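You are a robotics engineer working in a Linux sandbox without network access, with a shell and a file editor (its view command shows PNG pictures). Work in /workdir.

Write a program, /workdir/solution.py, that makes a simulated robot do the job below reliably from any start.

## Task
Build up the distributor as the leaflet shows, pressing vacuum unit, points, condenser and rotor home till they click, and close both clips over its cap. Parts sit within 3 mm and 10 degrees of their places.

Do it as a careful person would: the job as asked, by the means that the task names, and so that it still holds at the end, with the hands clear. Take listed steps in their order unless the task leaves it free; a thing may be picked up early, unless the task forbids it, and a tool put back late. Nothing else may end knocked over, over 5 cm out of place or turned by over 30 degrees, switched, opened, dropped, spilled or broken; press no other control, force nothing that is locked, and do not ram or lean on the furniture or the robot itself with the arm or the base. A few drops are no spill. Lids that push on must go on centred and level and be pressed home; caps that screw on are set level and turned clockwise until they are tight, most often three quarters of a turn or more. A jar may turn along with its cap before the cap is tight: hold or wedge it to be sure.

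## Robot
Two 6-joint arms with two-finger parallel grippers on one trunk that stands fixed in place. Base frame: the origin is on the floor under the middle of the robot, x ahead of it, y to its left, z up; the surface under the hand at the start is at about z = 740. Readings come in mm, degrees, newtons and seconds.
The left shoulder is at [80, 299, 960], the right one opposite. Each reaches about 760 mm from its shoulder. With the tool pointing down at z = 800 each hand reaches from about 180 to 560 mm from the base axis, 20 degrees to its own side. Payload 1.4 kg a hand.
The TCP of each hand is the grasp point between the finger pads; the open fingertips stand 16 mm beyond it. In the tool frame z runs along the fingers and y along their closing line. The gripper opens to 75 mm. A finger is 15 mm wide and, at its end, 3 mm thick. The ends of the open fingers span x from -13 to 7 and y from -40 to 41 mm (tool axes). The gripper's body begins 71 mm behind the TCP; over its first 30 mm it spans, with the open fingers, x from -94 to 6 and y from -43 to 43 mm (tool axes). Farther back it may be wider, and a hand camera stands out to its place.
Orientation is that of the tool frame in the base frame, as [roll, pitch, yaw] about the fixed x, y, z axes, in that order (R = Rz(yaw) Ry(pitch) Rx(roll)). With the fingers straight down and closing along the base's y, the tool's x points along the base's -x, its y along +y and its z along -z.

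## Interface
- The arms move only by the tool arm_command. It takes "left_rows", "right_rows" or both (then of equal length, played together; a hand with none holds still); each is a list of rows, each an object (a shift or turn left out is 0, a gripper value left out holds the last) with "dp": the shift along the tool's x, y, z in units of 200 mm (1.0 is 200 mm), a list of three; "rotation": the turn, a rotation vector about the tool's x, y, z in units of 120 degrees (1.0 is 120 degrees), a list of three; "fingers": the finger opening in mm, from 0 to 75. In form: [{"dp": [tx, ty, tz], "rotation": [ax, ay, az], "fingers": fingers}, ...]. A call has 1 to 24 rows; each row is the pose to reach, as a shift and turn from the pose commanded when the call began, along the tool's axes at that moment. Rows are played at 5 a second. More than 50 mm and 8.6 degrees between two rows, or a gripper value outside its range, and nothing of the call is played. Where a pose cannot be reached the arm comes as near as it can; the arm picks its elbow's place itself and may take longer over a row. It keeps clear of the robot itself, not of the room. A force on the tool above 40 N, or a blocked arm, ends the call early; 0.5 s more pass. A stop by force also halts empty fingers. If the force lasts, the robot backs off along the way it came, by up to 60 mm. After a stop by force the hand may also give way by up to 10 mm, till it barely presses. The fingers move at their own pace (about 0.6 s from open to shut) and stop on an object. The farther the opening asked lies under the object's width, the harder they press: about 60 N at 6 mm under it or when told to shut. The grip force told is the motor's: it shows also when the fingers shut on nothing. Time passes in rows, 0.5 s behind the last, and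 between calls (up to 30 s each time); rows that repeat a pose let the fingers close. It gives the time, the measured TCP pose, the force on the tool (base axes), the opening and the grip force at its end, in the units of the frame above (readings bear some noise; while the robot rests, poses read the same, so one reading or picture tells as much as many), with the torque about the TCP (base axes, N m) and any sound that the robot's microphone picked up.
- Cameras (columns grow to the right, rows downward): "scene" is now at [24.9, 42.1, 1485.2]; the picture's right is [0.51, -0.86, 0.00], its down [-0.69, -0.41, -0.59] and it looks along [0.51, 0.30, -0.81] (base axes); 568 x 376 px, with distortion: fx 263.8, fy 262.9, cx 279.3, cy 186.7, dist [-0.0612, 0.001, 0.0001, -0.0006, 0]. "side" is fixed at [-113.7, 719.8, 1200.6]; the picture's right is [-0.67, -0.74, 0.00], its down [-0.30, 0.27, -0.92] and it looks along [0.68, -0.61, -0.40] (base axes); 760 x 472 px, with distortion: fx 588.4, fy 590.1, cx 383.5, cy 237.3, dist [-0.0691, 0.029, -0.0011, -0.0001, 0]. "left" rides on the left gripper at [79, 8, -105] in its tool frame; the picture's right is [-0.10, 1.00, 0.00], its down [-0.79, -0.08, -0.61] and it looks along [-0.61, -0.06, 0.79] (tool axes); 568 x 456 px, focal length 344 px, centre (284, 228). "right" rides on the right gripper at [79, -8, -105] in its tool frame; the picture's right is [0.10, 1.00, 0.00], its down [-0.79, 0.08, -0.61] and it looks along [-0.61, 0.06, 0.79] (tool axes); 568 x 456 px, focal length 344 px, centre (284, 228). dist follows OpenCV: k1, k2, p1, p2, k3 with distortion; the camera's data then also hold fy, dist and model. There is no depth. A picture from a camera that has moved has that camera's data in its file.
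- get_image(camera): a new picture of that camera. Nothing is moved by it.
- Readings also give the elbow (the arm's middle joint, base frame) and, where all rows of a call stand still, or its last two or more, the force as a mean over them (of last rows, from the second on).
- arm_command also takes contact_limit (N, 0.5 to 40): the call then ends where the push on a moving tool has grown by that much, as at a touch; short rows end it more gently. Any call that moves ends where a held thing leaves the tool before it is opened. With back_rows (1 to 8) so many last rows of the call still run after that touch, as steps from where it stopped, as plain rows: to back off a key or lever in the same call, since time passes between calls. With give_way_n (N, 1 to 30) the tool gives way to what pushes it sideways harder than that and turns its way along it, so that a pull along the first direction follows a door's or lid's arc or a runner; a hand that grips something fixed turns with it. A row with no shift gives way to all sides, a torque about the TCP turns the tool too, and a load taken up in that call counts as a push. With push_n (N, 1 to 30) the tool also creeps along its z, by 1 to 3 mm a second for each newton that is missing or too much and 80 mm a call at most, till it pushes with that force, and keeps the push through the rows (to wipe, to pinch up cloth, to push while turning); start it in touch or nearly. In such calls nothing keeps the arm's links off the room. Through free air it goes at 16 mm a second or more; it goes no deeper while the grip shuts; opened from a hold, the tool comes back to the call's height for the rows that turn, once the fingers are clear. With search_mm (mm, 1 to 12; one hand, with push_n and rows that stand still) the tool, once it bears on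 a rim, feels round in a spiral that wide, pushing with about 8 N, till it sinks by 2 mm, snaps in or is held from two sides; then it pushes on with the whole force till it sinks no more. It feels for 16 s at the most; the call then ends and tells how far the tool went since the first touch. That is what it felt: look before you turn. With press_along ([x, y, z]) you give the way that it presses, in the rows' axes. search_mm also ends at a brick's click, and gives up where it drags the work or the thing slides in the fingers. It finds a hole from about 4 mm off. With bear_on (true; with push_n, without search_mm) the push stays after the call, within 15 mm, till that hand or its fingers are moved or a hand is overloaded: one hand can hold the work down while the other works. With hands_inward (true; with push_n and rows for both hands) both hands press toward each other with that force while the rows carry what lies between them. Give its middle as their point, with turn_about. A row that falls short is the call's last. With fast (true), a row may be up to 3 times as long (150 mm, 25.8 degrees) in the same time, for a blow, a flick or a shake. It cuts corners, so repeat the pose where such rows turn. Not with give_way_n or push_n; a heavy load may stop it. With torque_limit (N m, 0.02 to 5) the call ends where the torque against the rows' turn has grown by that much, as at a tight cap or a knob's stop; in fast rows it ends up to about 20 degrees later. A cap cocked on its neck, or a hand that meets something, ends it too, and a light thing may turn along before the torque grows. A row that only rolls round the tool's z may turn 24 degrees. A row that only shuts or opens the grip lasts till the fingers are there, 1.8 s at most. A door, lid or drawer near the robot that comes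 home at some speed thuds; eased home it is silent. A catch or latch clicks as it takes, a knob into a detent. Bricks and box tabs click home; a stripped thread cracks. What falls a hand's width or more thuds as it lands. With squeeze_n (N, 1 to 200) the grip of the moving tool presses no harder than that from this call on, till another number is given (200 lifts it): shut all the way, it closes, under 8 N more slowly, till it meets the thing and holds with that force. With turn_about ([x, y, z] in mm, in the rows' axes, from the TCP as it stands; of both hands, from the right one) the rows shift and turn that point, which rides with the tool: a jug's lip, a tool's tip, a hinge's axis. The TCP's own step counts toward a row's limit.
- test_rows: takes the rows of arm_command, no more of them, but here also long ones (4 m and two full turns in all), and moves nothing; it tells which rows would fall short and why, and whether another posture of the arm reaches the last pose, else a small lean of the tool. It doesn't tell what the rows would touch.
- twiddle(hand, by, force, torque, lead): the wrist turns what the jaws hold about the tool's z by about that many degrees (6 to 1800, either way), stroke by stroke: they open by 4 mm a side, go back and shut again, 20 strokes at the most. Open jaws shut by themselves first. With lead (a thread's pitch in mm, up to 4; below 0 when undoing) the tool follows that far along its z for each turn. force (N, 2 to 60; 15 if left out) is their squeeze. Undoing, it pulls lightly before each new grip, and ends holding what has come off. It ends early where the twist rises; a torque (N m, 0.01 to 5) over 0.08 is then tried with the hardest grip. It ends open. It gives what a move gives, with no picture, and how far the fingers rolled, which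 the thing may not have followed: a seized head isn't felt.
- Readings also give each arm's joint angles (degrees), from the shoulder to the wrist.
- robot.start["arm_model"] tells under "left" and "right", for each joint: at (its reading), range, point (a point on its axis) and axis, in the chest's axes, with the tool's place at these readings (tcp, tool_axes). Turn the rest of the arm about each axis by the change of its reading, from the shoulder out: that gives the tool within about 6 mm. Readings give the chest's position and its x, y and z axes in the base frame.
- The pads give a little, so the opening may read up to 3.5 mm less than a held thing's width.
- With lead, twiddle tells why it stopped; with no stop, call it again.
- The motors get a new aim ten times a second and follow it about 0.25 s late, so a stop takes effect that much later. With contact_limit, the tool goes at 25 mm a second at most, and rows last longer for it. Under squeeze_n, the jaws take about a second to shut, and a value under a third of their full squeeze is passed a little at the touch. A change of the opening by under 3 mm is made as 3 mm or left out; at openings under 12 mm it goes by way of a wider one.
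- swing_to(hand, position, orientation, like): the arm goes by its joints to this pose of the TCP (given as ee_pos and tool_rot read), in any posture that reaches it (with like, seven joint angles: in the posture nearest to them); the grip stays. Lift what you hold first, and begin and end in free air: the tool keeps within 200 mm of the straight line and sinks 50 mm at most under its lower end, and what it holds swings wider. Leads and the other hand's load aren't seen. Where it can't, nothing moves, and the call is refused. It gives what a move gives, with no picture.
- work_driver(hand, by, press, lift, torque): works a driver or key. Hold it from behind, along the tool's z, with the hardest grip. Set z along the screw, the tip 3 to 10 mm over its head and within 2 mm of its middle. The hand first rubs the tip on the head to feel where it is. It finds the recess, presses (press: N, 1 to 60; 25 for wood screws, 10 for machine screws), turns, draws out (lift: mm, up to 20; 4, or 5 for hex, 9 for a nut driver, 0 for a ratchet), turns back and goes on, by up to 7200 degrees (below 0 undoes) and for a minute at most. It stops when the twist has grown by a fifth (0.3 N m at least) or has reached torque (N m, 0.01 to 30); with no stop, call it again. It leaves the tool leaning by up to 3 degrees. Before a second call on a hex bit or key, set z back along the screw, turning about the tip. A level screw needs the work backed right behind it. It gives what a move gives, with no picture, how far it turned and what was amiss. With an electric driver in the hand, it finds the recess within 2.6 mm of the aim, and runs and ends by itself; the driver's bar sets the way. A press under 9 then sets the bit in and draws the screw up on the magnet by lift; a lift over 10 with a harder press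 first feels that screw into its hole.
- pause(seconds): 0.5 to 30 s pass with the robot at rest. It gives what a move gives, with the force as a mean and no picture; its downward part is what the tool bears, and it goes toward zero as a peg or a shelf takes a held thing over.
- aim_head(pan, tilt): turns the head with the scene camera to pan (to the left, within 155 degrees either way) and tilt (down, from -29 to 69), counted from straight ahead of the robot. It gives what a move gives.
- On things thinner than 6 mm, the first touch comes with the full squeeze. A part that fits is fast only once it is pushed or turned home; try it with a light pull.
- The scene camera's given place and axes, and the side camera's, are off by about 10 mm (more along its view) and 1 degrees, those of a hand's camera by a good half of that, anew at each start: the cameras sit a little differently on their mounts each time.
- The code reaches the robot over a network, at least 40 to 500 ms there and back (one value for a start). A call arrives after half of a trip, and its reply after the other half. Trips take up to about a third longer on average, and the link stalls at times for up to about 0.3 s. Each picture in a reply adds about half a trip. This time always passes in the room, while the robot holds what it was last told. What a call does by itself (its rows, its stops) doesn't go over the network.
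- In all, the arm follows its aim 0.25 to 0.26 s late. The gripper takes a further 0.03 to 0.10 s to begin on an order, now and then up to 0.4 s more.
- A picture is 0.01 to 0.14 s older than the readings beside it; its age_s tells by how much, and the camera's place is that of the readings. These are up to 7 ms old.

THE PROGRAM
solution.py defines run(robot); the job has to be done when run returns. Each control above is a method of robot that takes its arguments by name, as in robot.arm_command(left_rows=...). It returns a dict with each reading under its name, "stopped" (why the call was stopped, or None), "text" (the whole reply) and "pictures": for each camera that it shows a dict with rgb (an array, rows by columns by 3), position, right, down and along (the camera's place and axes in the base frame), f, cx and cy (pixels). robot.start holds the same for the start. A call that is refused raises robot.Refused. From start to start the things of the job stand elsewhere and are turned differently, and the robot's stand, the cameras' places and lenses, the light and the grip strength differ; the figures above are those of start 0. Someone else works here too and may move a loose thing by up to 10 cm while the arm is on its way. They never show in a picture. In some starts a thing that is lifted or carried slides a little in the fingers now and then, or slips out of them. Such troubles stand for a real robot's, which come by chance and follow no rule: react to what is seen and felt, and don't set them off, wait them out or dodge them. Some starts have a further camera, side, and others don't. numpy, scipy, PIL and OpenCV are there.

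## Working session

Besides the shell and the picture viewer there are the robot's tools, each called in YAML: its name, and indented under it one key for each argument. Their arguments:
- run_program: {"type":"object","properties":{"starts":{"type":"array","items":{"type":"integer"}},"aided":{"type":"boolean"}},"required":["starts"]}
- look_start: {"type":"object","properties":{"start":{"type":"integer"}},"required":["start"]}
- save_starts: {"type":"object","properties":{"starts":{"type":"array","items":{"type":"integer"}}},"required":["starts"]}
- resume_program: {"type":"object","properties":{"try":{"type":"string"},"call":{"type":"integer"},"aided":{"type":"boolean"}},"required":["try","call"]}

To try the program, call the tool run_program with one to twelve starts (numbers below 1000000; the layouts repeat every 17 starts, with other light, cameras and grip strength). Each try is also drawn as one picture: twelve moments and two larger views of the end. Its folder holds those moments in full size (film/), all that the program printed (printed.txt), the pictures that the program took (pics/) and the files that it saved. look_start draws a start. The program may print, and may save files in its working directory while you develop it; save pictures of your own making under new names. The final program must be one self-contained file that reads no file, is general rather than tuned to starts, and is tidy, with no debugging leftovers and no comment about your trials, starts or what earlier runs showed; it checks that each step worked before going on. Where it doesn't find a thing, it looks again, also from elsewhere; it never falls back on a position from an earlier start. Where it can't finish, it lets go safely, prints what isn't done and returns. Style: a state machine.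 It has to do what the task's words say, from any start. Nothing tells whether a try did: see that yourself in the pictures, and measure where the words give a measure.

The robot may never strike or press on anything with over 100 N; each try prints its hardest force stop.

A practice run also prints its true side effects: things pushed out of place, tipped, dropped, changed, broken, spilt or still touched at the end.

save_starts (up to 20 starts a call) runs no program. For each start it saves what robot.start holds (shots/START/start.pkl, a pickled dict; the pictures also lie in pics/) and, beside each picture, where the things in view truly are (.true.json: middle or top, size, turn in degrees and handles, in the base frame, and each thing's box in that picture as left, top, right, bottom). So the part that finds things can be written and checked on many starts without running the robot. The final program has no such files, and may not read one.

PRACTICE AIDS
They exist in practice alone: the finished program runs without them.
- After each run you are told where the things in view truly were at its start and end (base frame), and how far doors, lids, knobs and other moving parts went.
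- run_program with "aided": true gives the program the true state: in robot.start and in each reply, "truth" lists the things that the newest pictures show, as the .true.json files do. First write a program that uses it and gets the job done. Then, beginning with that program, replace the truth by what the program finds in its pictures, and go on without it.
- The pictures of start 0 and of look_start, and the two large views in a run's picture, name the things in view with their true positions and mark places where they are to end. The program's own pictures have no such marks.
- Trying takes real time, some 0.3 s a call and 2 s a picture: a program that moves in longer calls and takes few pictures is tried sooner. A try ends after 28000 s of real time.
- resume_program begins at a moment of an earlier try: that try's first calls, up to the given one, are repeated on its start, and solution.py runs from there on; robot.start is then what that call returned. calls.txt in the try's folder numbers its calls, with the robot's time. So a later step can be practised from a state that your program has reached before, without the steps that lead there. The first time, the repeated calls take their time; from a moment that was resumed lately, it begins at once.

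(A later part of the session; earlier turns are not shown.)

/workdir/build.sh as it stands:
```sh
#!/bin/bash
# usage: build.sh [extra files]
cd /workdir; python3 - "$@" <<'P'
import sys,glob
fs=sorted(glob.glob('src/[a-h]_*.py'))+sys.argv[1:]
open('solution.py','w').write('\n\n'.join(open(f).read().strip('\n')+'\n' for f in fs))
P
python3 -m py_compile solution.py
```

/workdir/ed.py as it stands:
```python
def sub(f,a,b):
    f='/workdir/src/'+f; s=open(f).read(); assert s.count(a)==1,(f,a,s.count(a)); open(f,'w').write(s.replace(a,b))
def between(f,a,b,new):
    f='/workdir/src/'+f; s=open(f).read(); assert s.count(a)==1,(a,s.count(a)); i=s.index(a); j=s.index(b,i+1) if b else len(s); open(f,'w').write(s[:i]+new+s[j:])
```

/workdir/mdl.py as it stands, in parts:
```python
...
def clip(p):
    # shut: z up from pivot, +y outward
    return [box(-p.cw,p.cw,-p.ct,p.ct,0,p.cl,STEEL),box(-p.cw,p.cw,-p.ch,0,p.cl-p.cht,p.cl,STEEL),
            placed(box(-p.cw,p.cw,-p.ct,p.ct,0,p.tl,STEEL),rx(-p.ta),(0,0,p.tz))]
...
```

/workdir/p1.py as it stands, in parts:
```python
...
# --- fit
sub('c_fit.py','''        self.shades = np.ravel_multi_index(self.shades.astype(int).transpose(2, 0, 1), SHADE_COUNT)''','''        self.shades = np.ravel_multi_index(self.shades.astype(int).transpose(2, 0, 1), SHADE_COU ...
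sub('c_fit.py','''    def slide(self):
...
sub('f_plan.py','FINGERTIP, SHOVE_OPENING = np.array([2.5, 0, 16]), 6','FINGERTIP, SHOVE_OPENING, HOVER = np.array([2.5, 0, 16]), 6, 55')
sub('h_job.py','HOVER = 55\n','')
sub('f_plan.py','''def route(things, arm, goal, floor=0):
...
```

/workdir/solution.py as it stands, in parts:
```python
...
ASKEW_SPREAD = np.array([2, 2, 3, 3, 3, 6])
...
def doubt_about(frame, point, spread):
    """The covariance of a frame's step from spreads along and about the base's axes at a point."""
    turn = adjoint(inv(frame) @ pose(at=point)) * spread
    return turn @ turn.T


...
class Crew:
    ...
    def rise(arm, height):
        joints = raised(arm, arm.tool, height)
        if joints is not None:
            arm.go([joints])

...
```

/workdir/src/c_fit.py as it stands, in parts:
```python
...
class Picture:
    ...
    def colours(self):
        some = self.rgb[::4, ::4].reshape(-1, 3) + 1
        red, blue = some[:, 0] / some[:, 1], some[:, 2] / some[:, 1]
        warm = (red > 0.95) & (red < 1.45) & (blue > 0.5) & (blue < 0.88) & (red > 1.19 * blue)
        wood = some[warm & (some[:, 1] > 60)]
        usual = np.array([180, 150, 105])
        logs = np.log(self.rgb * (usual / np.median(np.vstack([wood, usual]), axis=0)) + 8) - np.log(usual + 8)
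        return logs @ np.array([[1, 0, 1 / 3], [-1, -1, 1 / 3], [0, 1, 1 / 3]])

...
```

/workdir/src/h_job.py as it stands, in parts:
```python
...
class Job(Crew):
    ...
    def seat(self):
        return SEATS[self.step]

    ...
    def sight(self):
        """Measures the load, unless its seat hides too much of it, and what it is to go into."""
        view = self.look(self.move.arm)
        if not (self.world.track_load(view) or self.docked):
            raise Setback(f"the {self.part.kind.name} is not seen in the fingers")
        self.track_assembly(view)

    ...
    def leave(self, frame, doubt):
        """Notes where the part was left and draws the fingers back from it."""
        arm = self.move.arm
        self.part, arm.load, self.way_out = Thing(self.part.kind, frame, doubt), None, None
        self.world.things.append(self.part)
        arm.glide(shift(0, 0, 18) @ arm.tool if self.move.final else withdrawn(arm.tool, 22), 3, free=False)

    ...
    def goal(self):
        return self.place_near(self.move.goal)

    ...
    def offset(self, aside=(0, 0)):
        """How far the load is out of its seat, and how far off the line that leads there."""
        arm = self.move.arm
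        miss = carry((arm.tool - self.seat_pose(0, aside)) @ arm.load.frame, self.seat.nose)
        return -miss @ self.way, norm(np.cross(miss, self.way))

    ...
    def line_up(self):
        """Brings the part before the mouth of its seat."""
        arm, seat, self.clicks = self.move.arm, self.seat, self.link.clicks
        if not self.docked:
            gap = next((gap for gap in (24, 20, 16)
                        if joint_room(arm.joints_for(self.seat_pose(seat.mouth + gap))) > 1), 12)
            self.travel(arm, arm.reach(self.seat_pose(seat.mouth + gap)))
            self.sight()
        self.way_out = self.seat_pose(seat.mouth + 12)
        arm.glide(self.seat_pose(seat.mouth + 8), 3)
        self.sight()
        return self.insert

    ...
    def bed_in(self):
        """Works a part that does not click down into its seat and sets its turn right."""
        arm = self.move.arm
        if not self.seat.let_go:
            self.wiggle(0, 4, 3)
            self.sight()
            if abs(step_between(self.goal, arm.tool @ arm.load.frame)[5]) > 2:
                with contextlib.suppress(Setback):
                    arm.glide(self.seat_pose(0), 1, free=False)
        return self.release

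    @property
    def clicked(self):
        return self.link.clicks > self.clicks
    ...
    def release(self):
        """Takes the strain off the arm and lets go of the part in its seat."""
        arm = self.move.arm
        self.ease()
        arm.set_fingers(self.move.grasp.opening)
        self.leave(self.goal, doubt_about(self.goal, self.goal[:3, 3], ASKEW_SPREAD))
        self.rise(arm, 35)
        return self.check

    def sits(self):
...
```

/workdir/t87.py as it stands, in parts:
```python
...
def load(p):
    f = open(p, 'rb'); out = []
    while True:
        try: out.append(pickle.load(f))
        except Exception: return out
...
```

```bash
cd /workdir && python - <<'EOF'
from ed import *
sub('c_fit.py', "(blue < 0.88) & (red > 1.19 * blue)", "(blue < 0.97) & (red > 1.2 * blue)")
sub('h_job.py', '''        self.leave(self.goal, doubt_about(self.goal, self.goal[:3, 3], ASKEW_SPREAD))
        self.rise(arm, 35)
        return self.check
''', '''        with contextlib.suppress(Setback):
            self.leave(self.goal, doubt_about(self.goal, self.goal[:3, 3], ASKEW_SPREAD))
        with contextlib.suppress(Setback):
            self.rise(arm, 35)
        return self.check
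''')
sub('h_job.py', '''            self.sight()
            if self.offset()[0] < np.interp(count, (1, 6), (seat.inside, seat.mouth - 1)):
''', '''            if seat.clicks and self.clicked:
                return self.release
            self.sight()
            if self.offset()[0] < np.interp(count, (1, 6), (seat.inside, seat.mouth - 1)):
''')
EOF
./build.sh; awk 'length>120' solution.py; diff solution.py sol_078.py; grep -n "Seat(" -B1 -A2 src/*.py | sed -n 1,60p; grep -n "" runs/082_start310/calls.txt | sed -n 1,3p
```

```text
447c447
<         warm = (red > 0.95) & (red < 1.45) & (blue > 0.5) & (blue < 0.97) & (red > 1.2 * blue)
---
>         warm = (red > 0.95) & (red < 1.45) & (blue > 0.5) & (blue < 0.88) & (red > 1.19 * blue)
2442,2443d2441
<             if seat.clicks and self.clicked:
<                 return self.release
2493,2496c2491,2492
<         with contextlib.suppress(Setback):
<             self.leave(self.goal, doubt_about(self.goal, self.goal[:3, 3], ASKEW_SPREAD))
<         with contextlib.suppress(Setback):
<             self.rise(arm, 35)
---
>         self.leave(self.goal, doubt_about(self.goal, self.goal[:3, 3], ASKEW_SPREAD))
>         self.rise(arm, 35)
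src/f_plan.py-239-SEATS = [
src/f_plan.py:240:    Seat(VACUUM, HOUSING, [shift(-30.8, 0, 54)], 12.7, 8.5, way=(1, 0, 0), clicks=True),
src/f_plan.py:241:    Seat(PLATE, HOUSING, [shift(0, 0, 74)], 10, 4),
src/f_plan.py:242:    Seat(POINTS, PLATE, [shift(0, 25.5, 4)], 4.4, 2.9, clicks=True),
src/f_plan.py:243:    Seat(CONDENSER, PLATE, turns_at((0, -25.5, 4), HALVES), 4.4, 2.9, clicks=True),
src/f_plan.py:244:    Seat(SHAFT, HOUSING, turns_at((0, 0, 39.3), ROUND), 52.7, 43, tolerance=(12, 12)),
src/f_plan.py:245:    Seat(SHAFT, HOUSING, turns_at((0, 0, 33.6), HALVES), 5.7, 2.8, turned_in=True),
src/f_plan.py:246:    Seat(WEIGHT, SHAFT, turns_at((0, 0, 72), (90,)), 11.3, 7.2, let_go=5, nose=(22, 0, 0)),
src/f_plan.py:247:    Seat(WEIGHT, SHAFT, turns_at((0, 0, 72), (270,)), 11.3, 7.2, let_go=5, nose=(22, 0, 0)),
src/f_plan.py:248:    Seat(ROTOR, SHAFT, turns_at((0, 0, 84.3), (270,)), 9.7, 5, clicks=True),
src/f_plan.py:249:    Seat(CAP, HOUSING, turns_at((0, 0, 78), HALVES), 6, 4),
src/f_plan.py-250-]
src/f_plan.py-251-
1:1 1.6 s swing_to
2:2 3.4 s swing_to
3:3 4.4 s swing_to
```

run_program:
  starts: [310,319,320,321,322,323,324,325,326,327,328,329]

```text
start 310: the program ran to its end; ended at 1399 s after 564 calls; force stops 0; side effects: none; picture: runs/083_start310/film.png
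truly, at the start (base frame, mm): breaker plate middle [256.0, 61.0, 749.0], turned 56.0 degrees; distributor shaft middle [355.0, -79.0, 762.0], turned 32.0 degrees; advance weight middle [384.0, -300.0, 744.0], turned 70.0 degrees; advance weight middle [406.0, -226.0, 744.0], turned -147.0 degrees; distributor cap middle [649.0, -316.0, 790.0], turned 119.0 degrees; vacuum unit middle [395.0, 190.0, 763.0], turned -72.0 degrees; breaker points middle [419.0, 285.0, 747.0], turned 0.0 degrees; condenser middle [521.0, 125.0, 748.0], turned 48.0 degrees; rotor middle [343.0, 54.0, 749.0], turned -88.0 degrees; left spring clip middle [463.0, 107.0, 812.0], turned to 75.0 degrees (shut 0.0, open 75.0); right spring clip middle [463.0, -56.0, 812.0], turned to 75.0 degrees (shut 0.0, open 75.0); distributor leaflet middle [682.0, 48.0, 873.0], turned -85.0 degrees
truly, at the end (base frame, mm): breaker plate middle [459.0, 25.0, 823.0], turned -91.0 degrees; distributor shaft middle [463.0, 25.0, 821.0], turned -88.0 degrees; advance weight middle [451.0, 39.0, 850.0], turned 87.0 degrees; advance weight middle [475.0, 12.0, 850.0], turned -92.0 degrees; distributor cap middle [463.0, 25.0, 868.0], turned 90.0 degrees; vacuum unit middle [401.0, 25.0, 794.0], turned -90.0 degrees; condenser middle [463.0, -1.0, 826.0], turned -91.0 degrees; rotor middle [463.0, 16.0, 867.0], turned -90.0 degrees; jerky middle [358.0, 580.0, 750.0], turned 0.0 degrees; brass thrust washer middle [348.0, -585.0, 744.0], turned -90.0 degrees; zinc anode middle [348.0, -660.0, 747.0], turned -90.0 degrees; smoked cheese middle [513.0, 580.0, 751.0], turned 0.0 degrees; green gift box left front ear middle [310.0, 754.0, 741.0], turned to -0.0 degrees (shut 90.0, open 0.0); green gift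 box inner wall middle [423.0, 694.0, 741.0], turned to -0.0 degrees (shut 90.0, open 0.0); new propeller middle [473.0, -650.0, 757.0], turned -90.0 degrees
truly, parts that move: left spring clip turns from 0 (shut) to 75 (open) degrees: 75 at the start, -0 to 75 on the way, 0 at the end; right spring clip turns from 0 (shut) to 75 (open) degrees: 75 at the start, -0 to 75 on the way, 0 at the end; green gift box left front ear turns from 90 (shut) to 0 (open) degrees: -0 at the start, -0 to -0 on the way, -0 at the end; green gift box inner wall turns from 90 (shut) to 0 (open) degrees: -0 at the start, -0 to -0 on the way, -0 at the end
Setback: the left arm was stopped: stopped in row 6 (left hand): the held thing left the tool; the commanded pose is now the measured one
The distributor is built up and both clips are closed.

start 319: the program ran to its end; ended at 1342 s after 570 calls; force stops 1, the hardest at 40 N; side effects: none; picture: runs/083_start319/film.png
truly, at the start (base frame, mm): breaker plate middle [545.0, 322.0, 749.0], turned 30.0 degrees; distributor shaft middle [407.0, -120.0, 762.0], turned 155.0 degrees; advance weight middle [519.0, -211.0, 744.0], turned -27.0 degrees; advance weight middle [544.0, 154.0, 744.0], turned -102.0 degrees; distributor cap middle [326.0, 33.0, 790.0], turned -175.0 degrees; vacuum unit middle [334.0, 169.0, 763.0], turned -80.0 degrees; breaker points middle [531.0, -4.0, 747.0], turned 124.0 degrees; condenser middle [378.0, 389.0, 748.0], turned 130.0 degrees; rotor middle [446.0, -291.0, 749.0], turned 40.0 degrees; left spring clip middle [463.0, 157.0, 812.0], turned to 75.0 degrees (shut 0.0, open 75.0); brass thrust washer middle [348.0, -535.0, 744.0], turned -90.0 degrees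; right spring clip middle [463.0, -6.0, 812.0], turned to 75.0 degrees (shut 0.0, open 75.0); zinc anode middle [348.0, -610.0, 747.0], turned -90.0 degrees; new propeller middle [473.0, -600.0, 757.0], turned -90.0 degrees
truly, at the end (base frame, mm): breaker plate middle [459.0, 75.0, 823.0], turned -90.0 degrees; distributor shaft middle [463.0, 75.0, 821.0], turned 88.0 degrees; advance weight middle [474.0, 61.0, 850.0], turned -93.0 degrees; advance weight middle [453.0, 89.0, 851.0], turned 87.0 degrees; distributor cap middle [463.0, 75.0, 868.0], turned -90.0 degrees; vacuum unit middle [401.0, 75.0, 794.0], turned -90.0 degrees; condenser middle [463.0, 49.0, 826.0], turned 90.0 degrees; rotor middle [463.0, 66.0, 867.0], turned -91.0 degrees; brass thrust washer middle [348.0, -535.0, 744.0], turned -90.0 degrees; zinc anode middle [348.0, -610.0, 747.0], turned -90.0 degrees; jerky middle [358.0, 630.0, 750.0], turned 0.0 degrees; new propeller middle [473.0, -600.0, 757.0], turned -90.0 degrees; left spring clip middle [463.0, 132.0, 832.0], turned to -0.0 degrees (shut 0.0, open 75.0); smoked cheese middle [513.0, 630.0, 751.0], turned 0.0 degrees
truly, parts that move: left spring clip turns from 0 (shut) to 75 (open) degrees: 75 at the start, -0 to 75 on the way, -0 at the end; right spring clip turns from 0 (shut) to 75 (open) degrees: 75 at the start, -0 to 75 on the way, -0 at the end; green gift box inner wall turns from 90 (shut) to 0 (open) degrees: -0 at the start, -0 to -0 on the way, -0 at the end
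Setback: the weight is no longer where it was
The distributor is built up and both clips are closed.

start 320: the program ran to its end; ended at 1063 s after 497 calls; force stops 0; side effects: none; picture: runs/083_start320/film.png
truly, at the start (base frame, mm): breaker plate middle [658.0, -102.0, 749.0], turned 12.0 degrees; distributor shaft middle [287.0, -315.0, 762.0], turned 87.0 degrees; advance weight middle [238.0, -456.0, 744.0], turned 16.0 degrees; advance weight middle [336.0, -708.0, 744.0], turned 58.0 degrees; distributor cap middle [356.0, -520.0, 790.0], turned 125.0 degrees; vacuum unit middle [438.0, -144.0, 763.0], turned -126.0 degrees; breaker points middle [416.0, -64.0, 747.0], turned 172.0 degrees; condenser middle [542.0, -173.0, 748.0], turned -67.0 degrees; rotor middle [565.0, -247.0, 749.0], turned -54.0 degrees; right spring clip middle [429.0, -367.0, 812.0], turned to 75.0 degrees (shut 0.0, open 75.0); left spring clip middle [544.0, -252.0, 812.0], turned to 75.0 degrees (shut 0.0, open 75.0)
truly, at the end (base frame, mm): breaker plate middle [484.0, -307.0, 823.0], turned -133.0 degrees; distributor shaft middle [486.0, -310.0, 821.0], turned -132.0 degrees; advance weight middle [486.0, -328.0, 850.0], turned -136.0 degrees; advance weight middle [487.0, -291.0, 851.0], turned 44.0 degrees; distributor cap middle [486.0, -310.0, 868.0], turned 45.0 degrees; vacuum unit middle [443.0, -266.0, 794.0], turned -135.0 degrees; breaker points middle [504.0, -291.0, 826.0], turned -134.0 degrees; condenser middle [469.0, -329.0, 826.0], turned -134.0 degrees; rotor middle [480.0, -316.0, 867.0], turned -134.0 degrees; right spring clip middle [447.0, -350.0, 832.0], turned to 0.0 degrees (shut 0.0, open 75.0); left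 spring clip middle [526.0, -270.0, 832.0], turned to -0.0 degrees (shut 0.0, open 75.0); brass thrust washer middle [-26.0, -660.0, 744.0], turned -135.0 degrees
truly, parts that move: right spring clip turns from 0 (shut) to 75 (open) degrees: 75 at the start, -0 to 75 on the way, 0 at the end; left spring clip turns from 0 (shut) to 75 (open) degrees: 75 at the start, -0 to 75 on the way, -0 at the end; green gift box inner wall turns from 90 (shut) to 0 (open) degrees: -0 at the start, -0 to -0 on the way, -0 at the end; green gift box wall top turns from 90 (shut) to 0 (open) degrees: -0 at the start, -0 to -0 on the way, -0 at the end
The distributor is built up and both clips are closed.

start 321: the program ran to its end; ended at 1273 s after 538 calls; force stops 0; side effects: none; picture: runs/083_start321/film.png
truly, at the start (base frame, mm): breaker plate middle [413.0, 510.0, 749.0], turned 29.0 degrees; distributor shaft middle [399.0, 50.0, 762.0], turned 161.0 degrees; advance weight middle [491.0, -8.0, 744.0], turned 160.0 degrees; advance weight middle [329.0, -85.0, 744.0], turned 110.0 degrees; distributor cap middle [558.0, -204.0, 790.0], turned 17.0 degrees; vacuum unit middle [380.0, 178.0, 763.0], turned -104.0 degrees; breaker points middle [571.0, 235.0, 747.0], turned -50.0 degrees; condenser middle [452.0, 367.0, 748.0], turned -106.0 degrees; rotor middle [571.0, -101.0, 749.0], turned 42.0 degrees; left spring clip middle [513.0, 207.0, 812.0], turned to 75.0 degrees (shut 0.0, open 75.0); brass thrust washer middle [398.0, -485.0, 744.0], turned -90.0 degrees; zinc anode middle [398.0, -560.0, 747.0], turned -90.0 degrees; right spring clip middle [513.0, 44.0, 812.0], turned to 75.0 degrees (shut 0.0, open 75.0); new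 propeller middle [523.0, -550.0, 757.0], turned -90.0 degrees
truly, at the end (base frame, mm): breaker plate middle [509.0, 125.0, 823.0], turned -89.0 degrees; distributor shaft middle [513.0, 125.0, 821.0], turned 88.0 degrees; advance weight middle [524.0, 111.0, 850.0], turned -93.0 degrees; advance weight middle [502.0, 139.0, 851.0], turned 87.0 degrees; distributor cap middle [513.0, 125.0, 868.0], turned -90.0 degrees; vacuum unit middle [451.0, 125.0, 794.0], turned -90.0 degrees; breaker points middle [512.0, 151.0, 826.0], turned -90.0 degrees; condenser middle [513.0, 99.0, 826.0], turned 90.0 degrees; rotor middle [513.0, 116.0, 867.0], turned -91.0 degrees; brass thrust washer middle [398.0, -485.0, 744.0], turned -90.0 degrees; zinc anode middle [398.0, -560.0, 747.0], turned -90.0 degrees; jerky middle [408.0, 680.0, 750.0], turned 0.0 degrees; new propeller middle [523.0, -550.0, 757.0], turned -90.0 degrees; left spring clip middle [513.0, 182.0, 832.0], turned to -0.0 degrees (shut 0.0, open 75.0)
truly, parts that move: left spring clip turns from 0 (shut) to 75 (open) degrees: 75 at the start, 0 to 75 on the way, -0 at the end; right spring clip turns from 0 (shut) to 75 (open) degrees: 75 at the start, -0 to 75 on the way, 0 at the end; green gift box inner wall turns from 90 (shut) to 0 (open) degrees: -0 at the start, -0 to -0 on the way, -0 at the end; green gift box wall top turns from 90 (shut) to 0 (open) degrees: -0 at the start, -0 to -0 on the way, -0 at the end
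The distributor is built up and both clips are closed.

start 322: the program ran to its end; ended at 1232 s after 557 calls; force stops 0; side effects: none; picture: runs/083_start322/film.png
truly, at the start (base frame, mm): breaker plate middle [603.0, 518.0, 749.0], turned 104.0 degrees; distributor shaft middle [463.0, 11.0, 762.0], turned -94.0 degrees; advance weight middle [411.0, 104.0, 744.0], turned -4.0 degrees; advance weight middle [343.0, -40.0, 744.0], turned -26.0 degrees; distributor cap middle [558.0, -148.0, 790.0], turned -157.0 degrees; vacuum unit middle [375.0, 366.0, 763.0], turned -58.0 degrees; breaker points middle [458.0, 544.0, 747.0], turned 74.0 degrees; condenser middle [361.0, 441.0, 748.0], turned 54.0 degrees; rotor middle [331.0, 95.0, 749.0], turned 14.0 degrees; brass thrust washer middle [398.0, -435.0, 744.0], turned -90.0 degrees; zinc anode middle [398.0, -510.0, 747.0], turned -90.0 degrees; left spring clip middle [513.0, 256.0, 812.0], turned to 75.0 degrees (shut 0.0, open 75.0); new propeller middle [523.0, -500.0, 757.0], turned -90.0 degrees; right spring clip middle [513.0, 94.0, 812.0], turned to 75.0 degrees (shut 0.0, open 75.0)
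truly, at the end (base frame, mm): breaker plate middle [509.0, 175.0, 823.0], turned -90.0 degrees; distributor shaft middle [513.0, 176.0, 821.0], turned -85.0 degrees; advance weight middle [525.0, 163.0, 850.0], turned -86.0 degrees; advance weight middle [501.0, 187.0, 851.0], turned 99.0 degrees; distributor cap middle [512.0, 175.0, 868.0], turned -90.0 degrees; vacuum unit middle [451.0, 175.0, 794.0], turned -90.0 degrees; breaker points middle [513.0, 201.0, 826.0], turned -91.0 degrees; condenser middle [513.0, 149.0, 826.0], turned 89.0 degrees; rotor middle [513.0, 166.0, 867.0], turned -88.0 degrees; brass thrust washer middle [398.0, -435.0, 744.0], turned -90.0 degrees; zinc anode middle [398.0, -510.0, 747.0], turned -90.0 degrees; left spring clip middle [513.0, 231.0, 832.0], turned to 0.0 degrees (shut 0.0, open 75.0); new propeller middle [523.0, -500.0, 757.0], turned -90.0 degrees; jerky middle [408.0, 730.0, 750.0], turned 0.0 degrees
truly, parts that move: left spring clip turns from 0 (shut) to 75 (open) degrees: 75 at the start, -0 to 75 on the way, 0 at the end; right spring clip turns from 0 (shut) to 75 (open) degrees: 75 at the start, -0 to 75 on the way, 0 at the end; green gift box inner wall turns from 90 (shut) to 0 (open) degrees: -0 at the start, -0 to -0 on the way, -0 at the end; green gift box wall top turns from 90 (shut) to 0 (open) degrees: -0 at the start, -0 to -0 on the way, -0 at the end
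Setback: the left arm was stopped: stopped in row 5 (left hand): the held thing left the tool; the commanded pose is now the measured one
Setback: the left arm was stopped: stopped in row 12 (left hand): the held thing left the tool; the commanded pose is now the measured one
The distributor is built up and both clips are closed.

start 323: the program ran to its end; ended at 1169 s after 489 calls; force stops 0; side effects: none; picture: runs/083_start323/film.png
truly, at the start (base frame, mm): breaker plate middle [429.0, 418.0, 749.0], turned 0.0 degrees; distributor shaft middle [379.0, 137.0, 762.0], turned 63.0 degrees; advance weight middle [577.0, 300.0, 744.0], turned -10.0 degrees; advance weight middle [571.0, 90.0, 744.0], turned -10.0 degrees; distributor cap middle [418.0, -71.0, 790.0], turned -145.0 degrees; vacuum unit middle [373.0, 313.0, 763.0], turned -110.0 degrees; breaker points middle [519.0, 464.0, 747.0], turned 4.0 degrees; condenser middle [306.0, 320.0, 748.0], turned 35.0 degrees; rotor middle [441.0, 41.0, 749.0], turned 94.0 degrees; right spring clip middle [513.0, 94.0, 812.0], turned to 75.0 degrees (shut 0.0, open 75.0); left spring clip middle [513.0, 256.0, 812.0], turned to 75.0 degrees (shut 0.0, open 75.0)
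truly, at the end (base frame, mm): breaker plate middle [509.0, 175.0, 823.0], turned -89.0 degrees; distributor shaft middle [513.0, 175.0, 821.0], turned 92.0 degrees; advance weight middle [501.0, 189.0, 851.0], turned 87.0 degrees; distributor cap middle [512.0, 175.0, 868.0], turned 90.0 degrees; vacuum unit middle [451.0, 175.0, 794.0], turned -90.0 degrees; breaker points middle [513.0, 201.0, 826.0], turned -90.0 degrees; condenser middle [514.0, 149.0, 826.0], turned 91.0 degrees; rotor middle [513.0, 166.0, 867.0], turned -89.0 degrees; brass thrust washer middle [398.0, -435.0, 744.0], turned -90.0 degrees; zinc anode middle [398.0, -510.0, 747.0], turned -90.0 degrees; left spring clip middle [513.0, 231.0, 832.0], turned to -0.0 degrees (shut 0.0, open 75.0); new propeller middle [523.0, -500.0, 757.0], turned -90.0 degrees
truly, parts that move: right spring clip turns from 0 (shut) to 75 (open) degrees: 75 at the start, -0 to 75 on the way, 0 at the end; left spring clip turns from 0 (shut) to 75 (open) degrees: 75 at the start, -0 to 75 on the way, -0 at the end; green gift box inner wall turns from 90 (shut) to 0 (open) degrees: -0 at the start, -0 to -0 on the way, -0 at the end; green gift box wall top turns from 90 (shut) to 0 (open) degrees: -0 at the start, -0 to -0 on the way, -0 at the end
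The distributor is built up and both clips are closed.

start 324: the program ran to its end; ended at 1323 s after 556 calls; force stops 0; side effects: none; picture: runs/083_start324/film.png
truly, at the start (base frame, mm): breaker plate middle [619.0, 206.0, 749.0], turned -92.0 degrees; distributor shaft middle [433.0, 30.0, 762.0], turned -88.0 degrees; advance weight middle [599.0, 395.0, 744.0], turned -115.0 degrees; advance weight middle [544.0, 66.0, 744.0], turned 132.0 degrees; distributor cap middle [444.0, -189.0, 790.0], turned -174.0 degrees; vacuum unit middle [321.0, 315.0, 763.0], turned -98.0 degrees; breaker points middle [427.0, 166.0, 747.0], turned -8.0 degrees; condenser middle [464.0, 346.0, 748.0], turned -9.0 degrees; rotor middle [371.0, 137.0, 749.0], turned -162.0 degrees; left spring clip middle [513.0, 257.0, 812.0], turned to 75.0 degrees (shut 0.0, open 75.0); right spring clip middle [513.0, 94.0, 812.0], turned to 75.0 degrees (shut 0.0, open 75.0)
truly, at the end (base frame, mm): breaker plate middle [509.0, 175.0, 823.0], turned -90.0 degrees; distributor shaft middle [513.0, 175.0, 821.0], turned 93.0 degrees; advance weight middle [501.0, 188.0, 851.0], turned 94.0 degrees; advance weight middle [525.0, 163.0, 850.0], turned -86.0 degrees; distributor cap middle [513.0, 176.0, 868.0], turned 90.0 degrees; vacuum unit middle [451.0, 175.0, 794.0], turned -90.0 degrees; breaker points middle [513.0, 201.0, 826.0], turned -90.0 degrees; condenser middle [513.0, 149.0, 826.0], turned -90.0 degrees; rotor middle [513.0, 166.0, 867.0], turned -88.0 degrees; brass thrust washer middle [398.0, -435.0, 744.0], turned -90.0 degrees; zinc anode middle [398.0, -510.0, 747.0], turned -90.0 degrees; left spring clip middle [513.0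, 232.0, 832.0], turned to -0.0 degrees (shut 0.0, open 75.0); new propeller middle [523.0, -500.0, 757.0], turned -90.0 degrees; jerky middle [408.0, 730.0, 750.0], turned 0.0 degrees
truly, parts that move: left spring clip turns from 0 (shut) to 75 (open) degrees: 75 at the start, -0 to 75 on the way, -0 at the end; right spring clip turns from 0 (shut) to 75 (open) degrees: 75 at the start, -0 to 75 on the way, 0 at the end
Setback: the fingers do not get round the rotor
The distributor is built up and both clips are closed.

start 325: the program ran to its end; ended at 1293 s after 502 calls; force stops 0; side effects: none; picture: runs/083_start325/film.png
truly, at the start (base frame, mm): breaker plate middle [395.0, 172.0, 749.0], turned 64.0 degrees; distributor shaft middle [362.0, -277.0, 762.0], turned -99.0 degrees; advance weight middle [378.0, -79.0, 744.0], turned 79.0 degrees; advance weight middle [478.0, -227.0, 744.0], turned -37.0 degrees; distributor cap middle [402.0, -398.0, 790.0], turned -102.0 degrees; vacuum unit middle [335.0, 39.0, 763.0], turned -110.0 degrees; breaker points middle [565.0, -25.0, 747.0], turned -86.0 degrees; condenser middle [540.0, 64.0, 748.0], turned 83.0 degrees; rotor middle [317.0, -117.0, 749.0], turned -102.0 degrees; left spring clip middle [463.0, 6.0, 812.0], turned to 75.0 degrees (shut 0.0, open 75.0); right spring clip middle [463.0, -156.0, 812.0], turned to 75.0 degrees (shut 0.0, open 75.0)
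truly, at the end (base frame, mm): breaker plate middle [459.0, -75.0, 823.0], turned -90.0 degrees; distributor shaft middle [463.0, -75.0, 821.0], turned -91.0 degrees; advance weight middle [475.0, -90.0, 850.0], turned -93.0 degrees; distributor cap middle [462.0, -75.0, 868.0], turned -89.0 degrees; vacuum unit middle [401.0, -75.0, 794.0], turned -90.0 degrees; breaker points middle [463.0, -49.0, 826.0], turned -90.0 degrees; condenser middle [463.0, -101.0, 826.0], turned 90.0 degrees; rotor middle [463.0, -84.0, 867.0], turned -90.0 degrees; jerky middle [358.0, 480.0, 750.0], turned 0.0 degrees; green gift box inner wall middle [423.0, 594.0, 741.0], turned to -0.0 degrees (shut 90.0, open 0.0); brass thrust washer middle [348.0, -685.0, 744.0], turned -90.0 degrees; green gift box wall top middle [423.0, 623.0, 741.0], turned to -0.0 degrees (shut 90.0, open 0.0); smoked cheese middle [513.0, 480.0, 751.0], turned 0.0 degrees; green gift box front wall middle [423.0, 653.0, 741.0], turned to -0.0 degrees (shut 90.0, open 0.0); right spring clip middle [463.0, -131.0, 832.0], turned to 0.0 degrees (shut 0.0, open 75.0); green gift box left side middle [310.0, 761.0, 741.0], turned to -0.0 degrees (shut 90.0, open 0.0)
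truly, parts that move: left spring clip turns from 0 (shut) to 75 (open) degrees: 75 at the start, -0 to 75 on the way, -0 at the end; right spring clip turns from 0 (shut) to 75 (open) degrees: 75 at the start, -0 to 75 on the way, 0 at the end; green gift box left side turns from 90 (shut) to 0 (open) degrees: -0 at the start, -0 to -0 on the way, -0 at the end; green gift box inner wall turns from 90 (shut) to 0 (open) degrees: -0 at the start, -0 to -0 on the way, -0 at the end; green gift box front wall turns from 90 (shut) to 0 (open) degrees: -0 at the start, -0 to -0 on the way, -0 at the end; green gift box left front ear turns from 90 (shut) to 0 (open) degrees: -0 at the start, -0 to -0 on the way, -0 at the end; green gift box wall top turns from 90 (shut) to 0 (open) degrees: -0 at the start, -0 to -0 on the way, -0 at the end
The distributor is built up and both clips are closed.

start 326: the program ran to its end; ended at 1256 s after 519 calls; force stops 0; side effects: none; picture: runs/083_start326/film.png
truly, at the start (base frame, mm): breaker plate middle [328.0, -244.0, 749.0], turned 73.0 degrees; distributor shaft middle [380.0, -463.0, 762.0], turned -88.0 degrees; advance weight middle [552.0, -394.0, 744.0], turned -153.0 degrees; advance weight middle [417.0, -291.0, 744.0], turned 76.0 degrees; distributor cap middle [221.0, -477.0, 790.0], turned -105.0 degrees; vacuum unit middle [496.0, -79.0, 763.0], turned -117.0 degrees; breaker points middle [724.0, -183.0, 747.0], turned -75.0 degrees; condenser middle [694.0, -261.0, 748.0], turned -20.0 degrees; rotor middle [275.0, -608.0, 749.0], turned -27.0 degrees; right spring clip middle [429.0, -367.0, 812.0], turned to 75.0 degrees (shut 0.0, open 75.0); left spring clip middle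 [544.0, -252.0, 812.0], turned to 75.0 degrees (shut 0.0, open 75.0); distributor leaflet middle [641.0, -518.0, 873.0], turned -135.0 degrees
truly, at the end (base frame, mm): breaker plate middle [483.0, -307.0, 823.0], turned -134.0 degrees; distributor shaft middle [487.0, -310.0, 821.0], turned -134.0 degrees; advance weight middle [488.0, -293.0, 851.0], turned 48.0 degrees; advance weight middle [486.0, -328.0, 850.0], turned -135.0 degrees; distributor cap middle [486.0, -310.0, 868.0], turned -136.0 degrees; vacuum unit middle [443.0, -266.0, 794.0], turned -135.0 degrees; breaker points middle [505.0, -291.0, 826.0], turned -135.0 degrees; condenser middle [468.0, -328.0, 826.0], turned -134.0 degrees; rotor middle [480.0, -316.0, 867.0], turned -135.0 degrees; right spring clip middle [447.0, -350.0, 832.0], turned to 0.0 degrees (shut 0.0, open 75.0); left spring clip middle [526.0, -270.0, 832.0], turned to -0.0 degrees (shut 0.0, open 75.0); brass thrust washer middle [-26.0, -660.0, 744.0], turned -135.0 degrees
truly, parts that move: right spring clip turns from 0 (shut) to 75 (open) degrees: 75 at the start, -0 to 75 on the way, 0 at the end; left spring clip turns from 0 (shut) to 75 (open) degrees: 75 at the start, -0 to 75 on the way, -0 at the end; green gift box inner wall turns from 90 (shut) to 0 (open) degrees: -0 at the start, -0 to -0 on the way, -0 at the end
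The distributor is built up and both clips are closed.

start 327: the program ran to its end; ended at 1150 s after 495 calls; force stops 0; side effects: none; picture: runs/083_start327/film.png
truly, at the start (base frame, mm): breaker plate middle [256.0, 61.0, 749.0], turned 56.0 degrees; distributor shaft middle [355.0, -79.0, 762.0], turned 32.0 degrees; advance weight middle [384.0, -300.0, 744.0], turned 70.0 degrees; advance weight middle [406.0, -226.0, 744.0], turned -147.0 degrees; distributor cap middle [649.0, -316.0, 790.0], turned 119.0 degrees; vacuum unit middle [395.0, 190.0, 763.0], turned -72.0 degrees; breaker points middle [419.0, 285.0, 747.0], turned 0.0 degrees; condenser middle [521.0, 125.0, 748.0], turned 48.0 degrees; rotor middle [343.0, 54.0, 749.0], turned -88.0 degrees; right spring clip middle [463.0, -56.0, 812.0], turned to 75.0 degrees (shut 0.0, open 75.0); left spring clip middle [463.0, 107.0, 812.0], turned to 75.0 degrees (shut 0.0, open 75.0); distributor leaflet middle [682.0, 48.0, 873.0], turned -85.0 degrees
truly, at the end (base frame, mm): breaker plate middle [459.0, 25.0, 823.0], turned -89.0 degrees; distributor shaft middle [463.0, 25.0, 821.0], turned -86.0 degrees; advance weight middle [451.0, 38.0, 851.0], turned 95.0 degrees; advance weight middle [475.0, 12.0, 850.0], turned -88.0 degrees; distributor cap middle [462.0, 25.0, 868.0], turned -90.0 degrees; vacuum unit middle [401.0, 25.0, 794.0], turned -90.0 degrees; condenser middle [464.0, -1.0, 826.0], turned -89.0 degrees; rotor middle [463.0, 16.0, 867.0], turned -90.0 degrees; jerky middle [358.0, 580.0, 750.0], turned 0.0 degrees; brass thrust washer middle [348.0, -585.0, 744.0], turned -90.0 degrees; zinc anode middle [348.0, -660.0, 747.0], turned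 -90.0 degrees; smoked cheese middle [513.0, 580.0, 751.0], turned 0.0 degrees; green gift box left front ear middle [310.0, 754.0, 741.0], turned to -0.0 degrees (shut 90.0, open 0.0); green gift box inner wall middle [423.0, 694.0, 741.0], turned to -0.0 degrees (shut 90.0, open 0.0); new propeller middle [473.0, -650.0, 757.0], turned -90.0 degrees
truly, parts that move: right spring clip turns from 0 (shut) to 75 (open) degrees: 75 at the start, -0 to 75 on the way, 0 at the end; left spring clip turns from 0 (shut) to 75 (open) degrees: 75 at the start, -0 to 75 on the way, -0 at the end; green gift box left front ear turns from 90 (shut) to 0 (open) degrees: -0 at the start, -0 to -0 on the way, -0 at the end; green gift box inner wall turns from 90 (shut) to 0 (open) degrees: -0 at the start, -0 to -0 on the way, -0 at the end; green gift box wall top turns from 90 (shut) to 0 (open) degrees: -0 at the start, -0 to -0 on the way, -0 at the end
The distributor is built up and both clips are closed.

start 328: the program ran to its end; ended at 1555 s after 718 calls; force stops 0; side effects: none; picture: runs/083_start328/film.png
truly, at the start (base frame, mm): breaker plate middle [452.0, 23.0, 749.0], turned 99.0 degrees; distributor shaft middle [502.0, 331.0, 762.0], turned 47.0 degrees; advance weight middle [311.0, 51.0, 744.0], turned -68.0 degrees; advance weight middle [465.0, -100.0, 744.0], turned -167.0 degrees; distributor cap middle [611.0, -120.0, 790.0], turned 76.0 degrees; vacuum unit middle [349.0, 314.0, 763.0], turned -86.0 degrees; breaker points middle [419.0, 244.0, 747.0], turned 126.0 degrees; condenser middle [407.0, 453.0, 748.0], turned 147.0 degrees; rotor middle [619.0, 120.0, 749.0], turned -78.0 degrees; brass thrust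 washer middle [398.0, -435.0, 744.0], turned -90.0 degrees; left spring clip middle [513.0, 256.0, 812.0], turned to 75.0 degrees (shut 0.0, open 75.0); zinc anode middle [398.0, -510.0, 747.0], turned -90.0 degrees; right spring clip middle [513.0, 94.0, 812.0], turned to 75.0 degrees (shut 0.0, open 75.0); new propeller middle [523.0, -500.0, 757.0], turned -90.0 degrees
truly, at the end (base frame, mm): breaker plate middle [509.0, 175.0, 823.0], turned -89.0 degrees; distributor shaft middle [513.0, 175.0, 821.0], turned -92.0 degrees; advance weight middle [502.0, 188.0, 851.0], turned 88.0 degrees; advance weight middle [524.0, 161.0, 850.0], turned -91.0 degrees; distributor cap middle [513.0, 175.0, 868.0], turned 90.0 degrees; vacuum unit middle [451.0, 175.0, 794.0], turned -90.0 degrees; breaker points middle [512.0, 201.0, 826.0], turned -89.0 degrees; condenser middle [514.0, 149.0, 826.0], turned -89.0 degrees; rotor middle [513.0, 166.0, 867.0], turned -90.0 degrees; brass thrust washer middle [398.0, -435.0, 744.0], turned -90.0 degrees; zinc anode middle [398.0, -510.0, 747.0], turned -90.0 degrees; new propeller middle [523.0, -500.0, 757.0], turned -90.0 degrees; left spring clip middle [513.0, 231.0, 832.0], turned to -0.0 degrees (shut 0.0, open 75.0)
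truly, parts that move: left spring clip turns from 0 (shut) to 75 (open) degrees: 75 at the start, -0 to 75 on the way, -0 at the end; right spring clip turns from 0 (shut) to 75 (open) degrees: 75 at the start, -0 to 75 on the way, 0 at the end
Setback: the vacuum unit does not click
Setback: the points does not click
The distributor is built up and both clips are closed.

start 329: the program ran to its end; ended at 1159 s after 466 calls; force stops 0; side effects: none; picture: runs/083_start329/film.png
truly, at the start (base frame, mm): breaker plate middle [350.0, 252.0, 749.0], turned 50.0 degrees; distributor shaft middle [393.0, 87.0, 762.0], turned -140.0 degrees; advance weight middle [401.0, -22.0, 744.0], turned 149.0 degrees; advance weight middle [384.0, 57.0, 744.0], turned -107.0 degrees; distributor cap middle [525.0, 42.0, 790.0], turned -122.0 degrees; vacuum unit middle [495.0, 347.0, 763.0], turned -116.0 degrees; breaker points middle [436.0, 281.0, 747.0], turned 13.0 degrees; condenser middle [408.0, 344.0, 748.0], turned -136.0 degrees; rotor middle [597.0, 280.0, 749.0], turned -49.0 degrees; brass thrust washer middle [398.0, -385.0, 744.0], turned -90.0 degrees; zinc anode middle [398.0, -460.0, 747.0], turned -90.0 degrees; left spring clip middle [513.0, 306.0, 812.0], turned to 75.0 degrees (shut 0.0, open 75.0); right spring clip middle [513.0, 144.0, 812.0], turned to 75.0 degrees (shut 0.0, open 75.0); new propeller middle [523.0, -450.0, 757.0], turned -90.0 degrees
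truly, at the end (base frame, mm): breaker plate middle [509.0, 225.0, 823.0], turned -89.0 degrees; distributor shaft middle [513.0, 225.0, 821.0], turned -88.0 degrees; advance weight middle [525.0, 211.0, 850.0], turned -91.0 degrees; advance weight middle [501.0, 239.0, 851.0], turned 90.0 degrees; distributor cap middle [513.0, 225.0, 868.0], turned -90.0 degrees; vacuum unit middle [451.0, 225.0, 794.0], turned -90.0 degrees; breaker points middle [513.0, 251.0, 826.0], turned -90.0 degrees; condenser middle [513.0, 199.0, 826.0], turned -89.0 degrees; rotor middle [513.0, 216.0, 867.0], turned -89.0 degrees; zinc anode middle [398.0, -460.0, 747.0], turned -90.0 degrees; brass thrust washer middle [398.0, -385.0, 744.0], turned -90.0 degrees; left spring clip middle [513.0, 281.0, 832.0], turned to -0.0 degrees (shut 0.0, open 75.0); new propeller middle [523.0, -450.0, 757.0], turned -90.0 degrees; right spring clip middle [513.0, 169.0, 832.0], turned to -0.0 degrees (shut 0.0, open 75.0)
truly, parts that move: left spring clip turns from 0 (shut) to 75 (open) degrees: 75 at the start, -0 to 75 on the way, -0 at the end; right spring clip turns from 0 (shut) to 75 (open) degrees: 75 at the start, -0 to 75 on the way, -0 at the end; green gift box inner wall turns from 90 (shut) to 0 (open) degrees: -0 at the start, -0 to -0 on the way, -0 at the end
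The distributor is built up and both clips are closed.
```

```bash
cd /workdir && cp solution.py sol_083.py && cat t83.py && cat t88.py && for s in 310 319 323 325 327; do echo $s; ls runs/083_start$s/pics | grep png | wc -l; ls runs/083_start$s/pics | grep png | tail -2; done; ls runs/083_start319 runs/083_start319/film; grep -n -i "stop" runs/083_start319/calls.txt | head
```

```text
import glob, json, sys
from solution import *
d = sys.argv[1]; P = np.array(eval(sys.argv[2]), float); ims = []
for n in sys.argv[3:]:
    f = glob.glob(f'{d}/pics/{n}_[lr]*.png')[0]; j = json.load(open(f[:-3] + 'json')); im = cv2.imread(f)
    v = P - j['position']; c = np.array([v @ j['right'], v @ j['down'], v @ j['along']]); u = c[:2] / c[2] * 344 + [284, 228]; h = 62 * 344 / c[2]; S = 370; z = S / 2 / h
    im = cv2.warpAffine(im, np.array([[-z, 0, S / 2 + z * u[0]], [0, -z, S / 2 + z * u[1]]]), (S, S), flags=cv2.INTER_CUBIC)
    im = np.clip(255 * (im / 255.) ** .75, 0, 255).astype(np.uint8)
    cv2.putText(im, f.split('/')[-1], (4, 16), 0, .5, (0, 255, 255), 2); ims.append(im)
while len(ims) % 4: ims.append(np.zeros_like(ims[0]))
cv2.imwrite('chk_a.png', np.vstack([np.hstack(ims[i:i + 4]) for i in range(0, len(ims), 4)]))
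import glob, sys
d = sys.argv[1]
c=[l.split() for l in open(d+'/calls.txt') if 'get_image' in l]
p=[n.split('/')[-1][:-4] for n in sorted(glob.glob(d+'/pics/*_left.png')+glob.glob(d+'/pics/*_right.png'))][2:]
print(' '.join(f'{a[0]}:{b[:5]}' for a,b in zip(c,p) if int(sys.argv[2])<=int(a[0])<=int(sys.argv[3])))
310
130
604_right.png
619_right.png
319
113
606_right.png
626_left.png
323
107
518_right.png
538_left.png
325
104
539_right.png
555_right.png
327
111
530_right.png
546_right.png
runs/083_start319:
calls.txt
film
film.png
pics
printed.txt
solution.py

runs/083_start319/film:
00_0s.png
01_49s.png
02_110s.png
03_158s.png
04_221s.png
05_314s.png
06_486s.png
07_666s.png
08_868s.png
09_1016s.png
10_1188s.png
11_1342s.png
```

```bash
cd /workdir && cat > t91.py <<'EOF'
import glob, json, sys, numpy as np, cv2
rows = []
for s, P in [(310, (463, 25, 842)), (319, (463, 75, 842)), (323, (513, 175, 842)), (325, (463, -75, 842)), (327, (463, 25, 842))]:
    P = np.array(P, float); c_ = []
    for f in sorted(glob.glob(f'runs/083_start{s}/pics/*_[lr]*.png')):
        j = json.load(open(f[:-3] + 'json')); v = P - j['position']; c = np.array([v @ j['right'], v @ j['down'], v @ j['along']]); u = c[:2] / c[2] * 344 + [284, 228]
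        if 0 < c[2] < 300 and 60 < u[0] < 508 and 40 < u[1] < 416: c_.append((f, u, c))
    ims = []
    for f, u, c in c_[-11:-4]:
        im = cv2.imread(f); h = 62 * 344 / c[2]; S = 260; z = S / 2 / h
        im = cv2.warpAffine(im, np.array([[-z, 0, S / 2 + z * u[0]], [0, -z, S / 2 + z * u[1]]]), (S, S), flags=cv2.INTER_CUBIC)
        im = np.clip(255 * (im / 255.) ** .75, 0, 255).astype(np.uint8)
        cv2.putText(im, f'{s} ' + f.split('/')[-1], (4, 16), 0, .5, (0, 255, 255), 2); ims.append(im)
    rows.append(np.hstack(ims))
cv2.imwrite('chk_b.png', np.vstack(rows))
EOF
python t91.py
```

```text
(no output)
```

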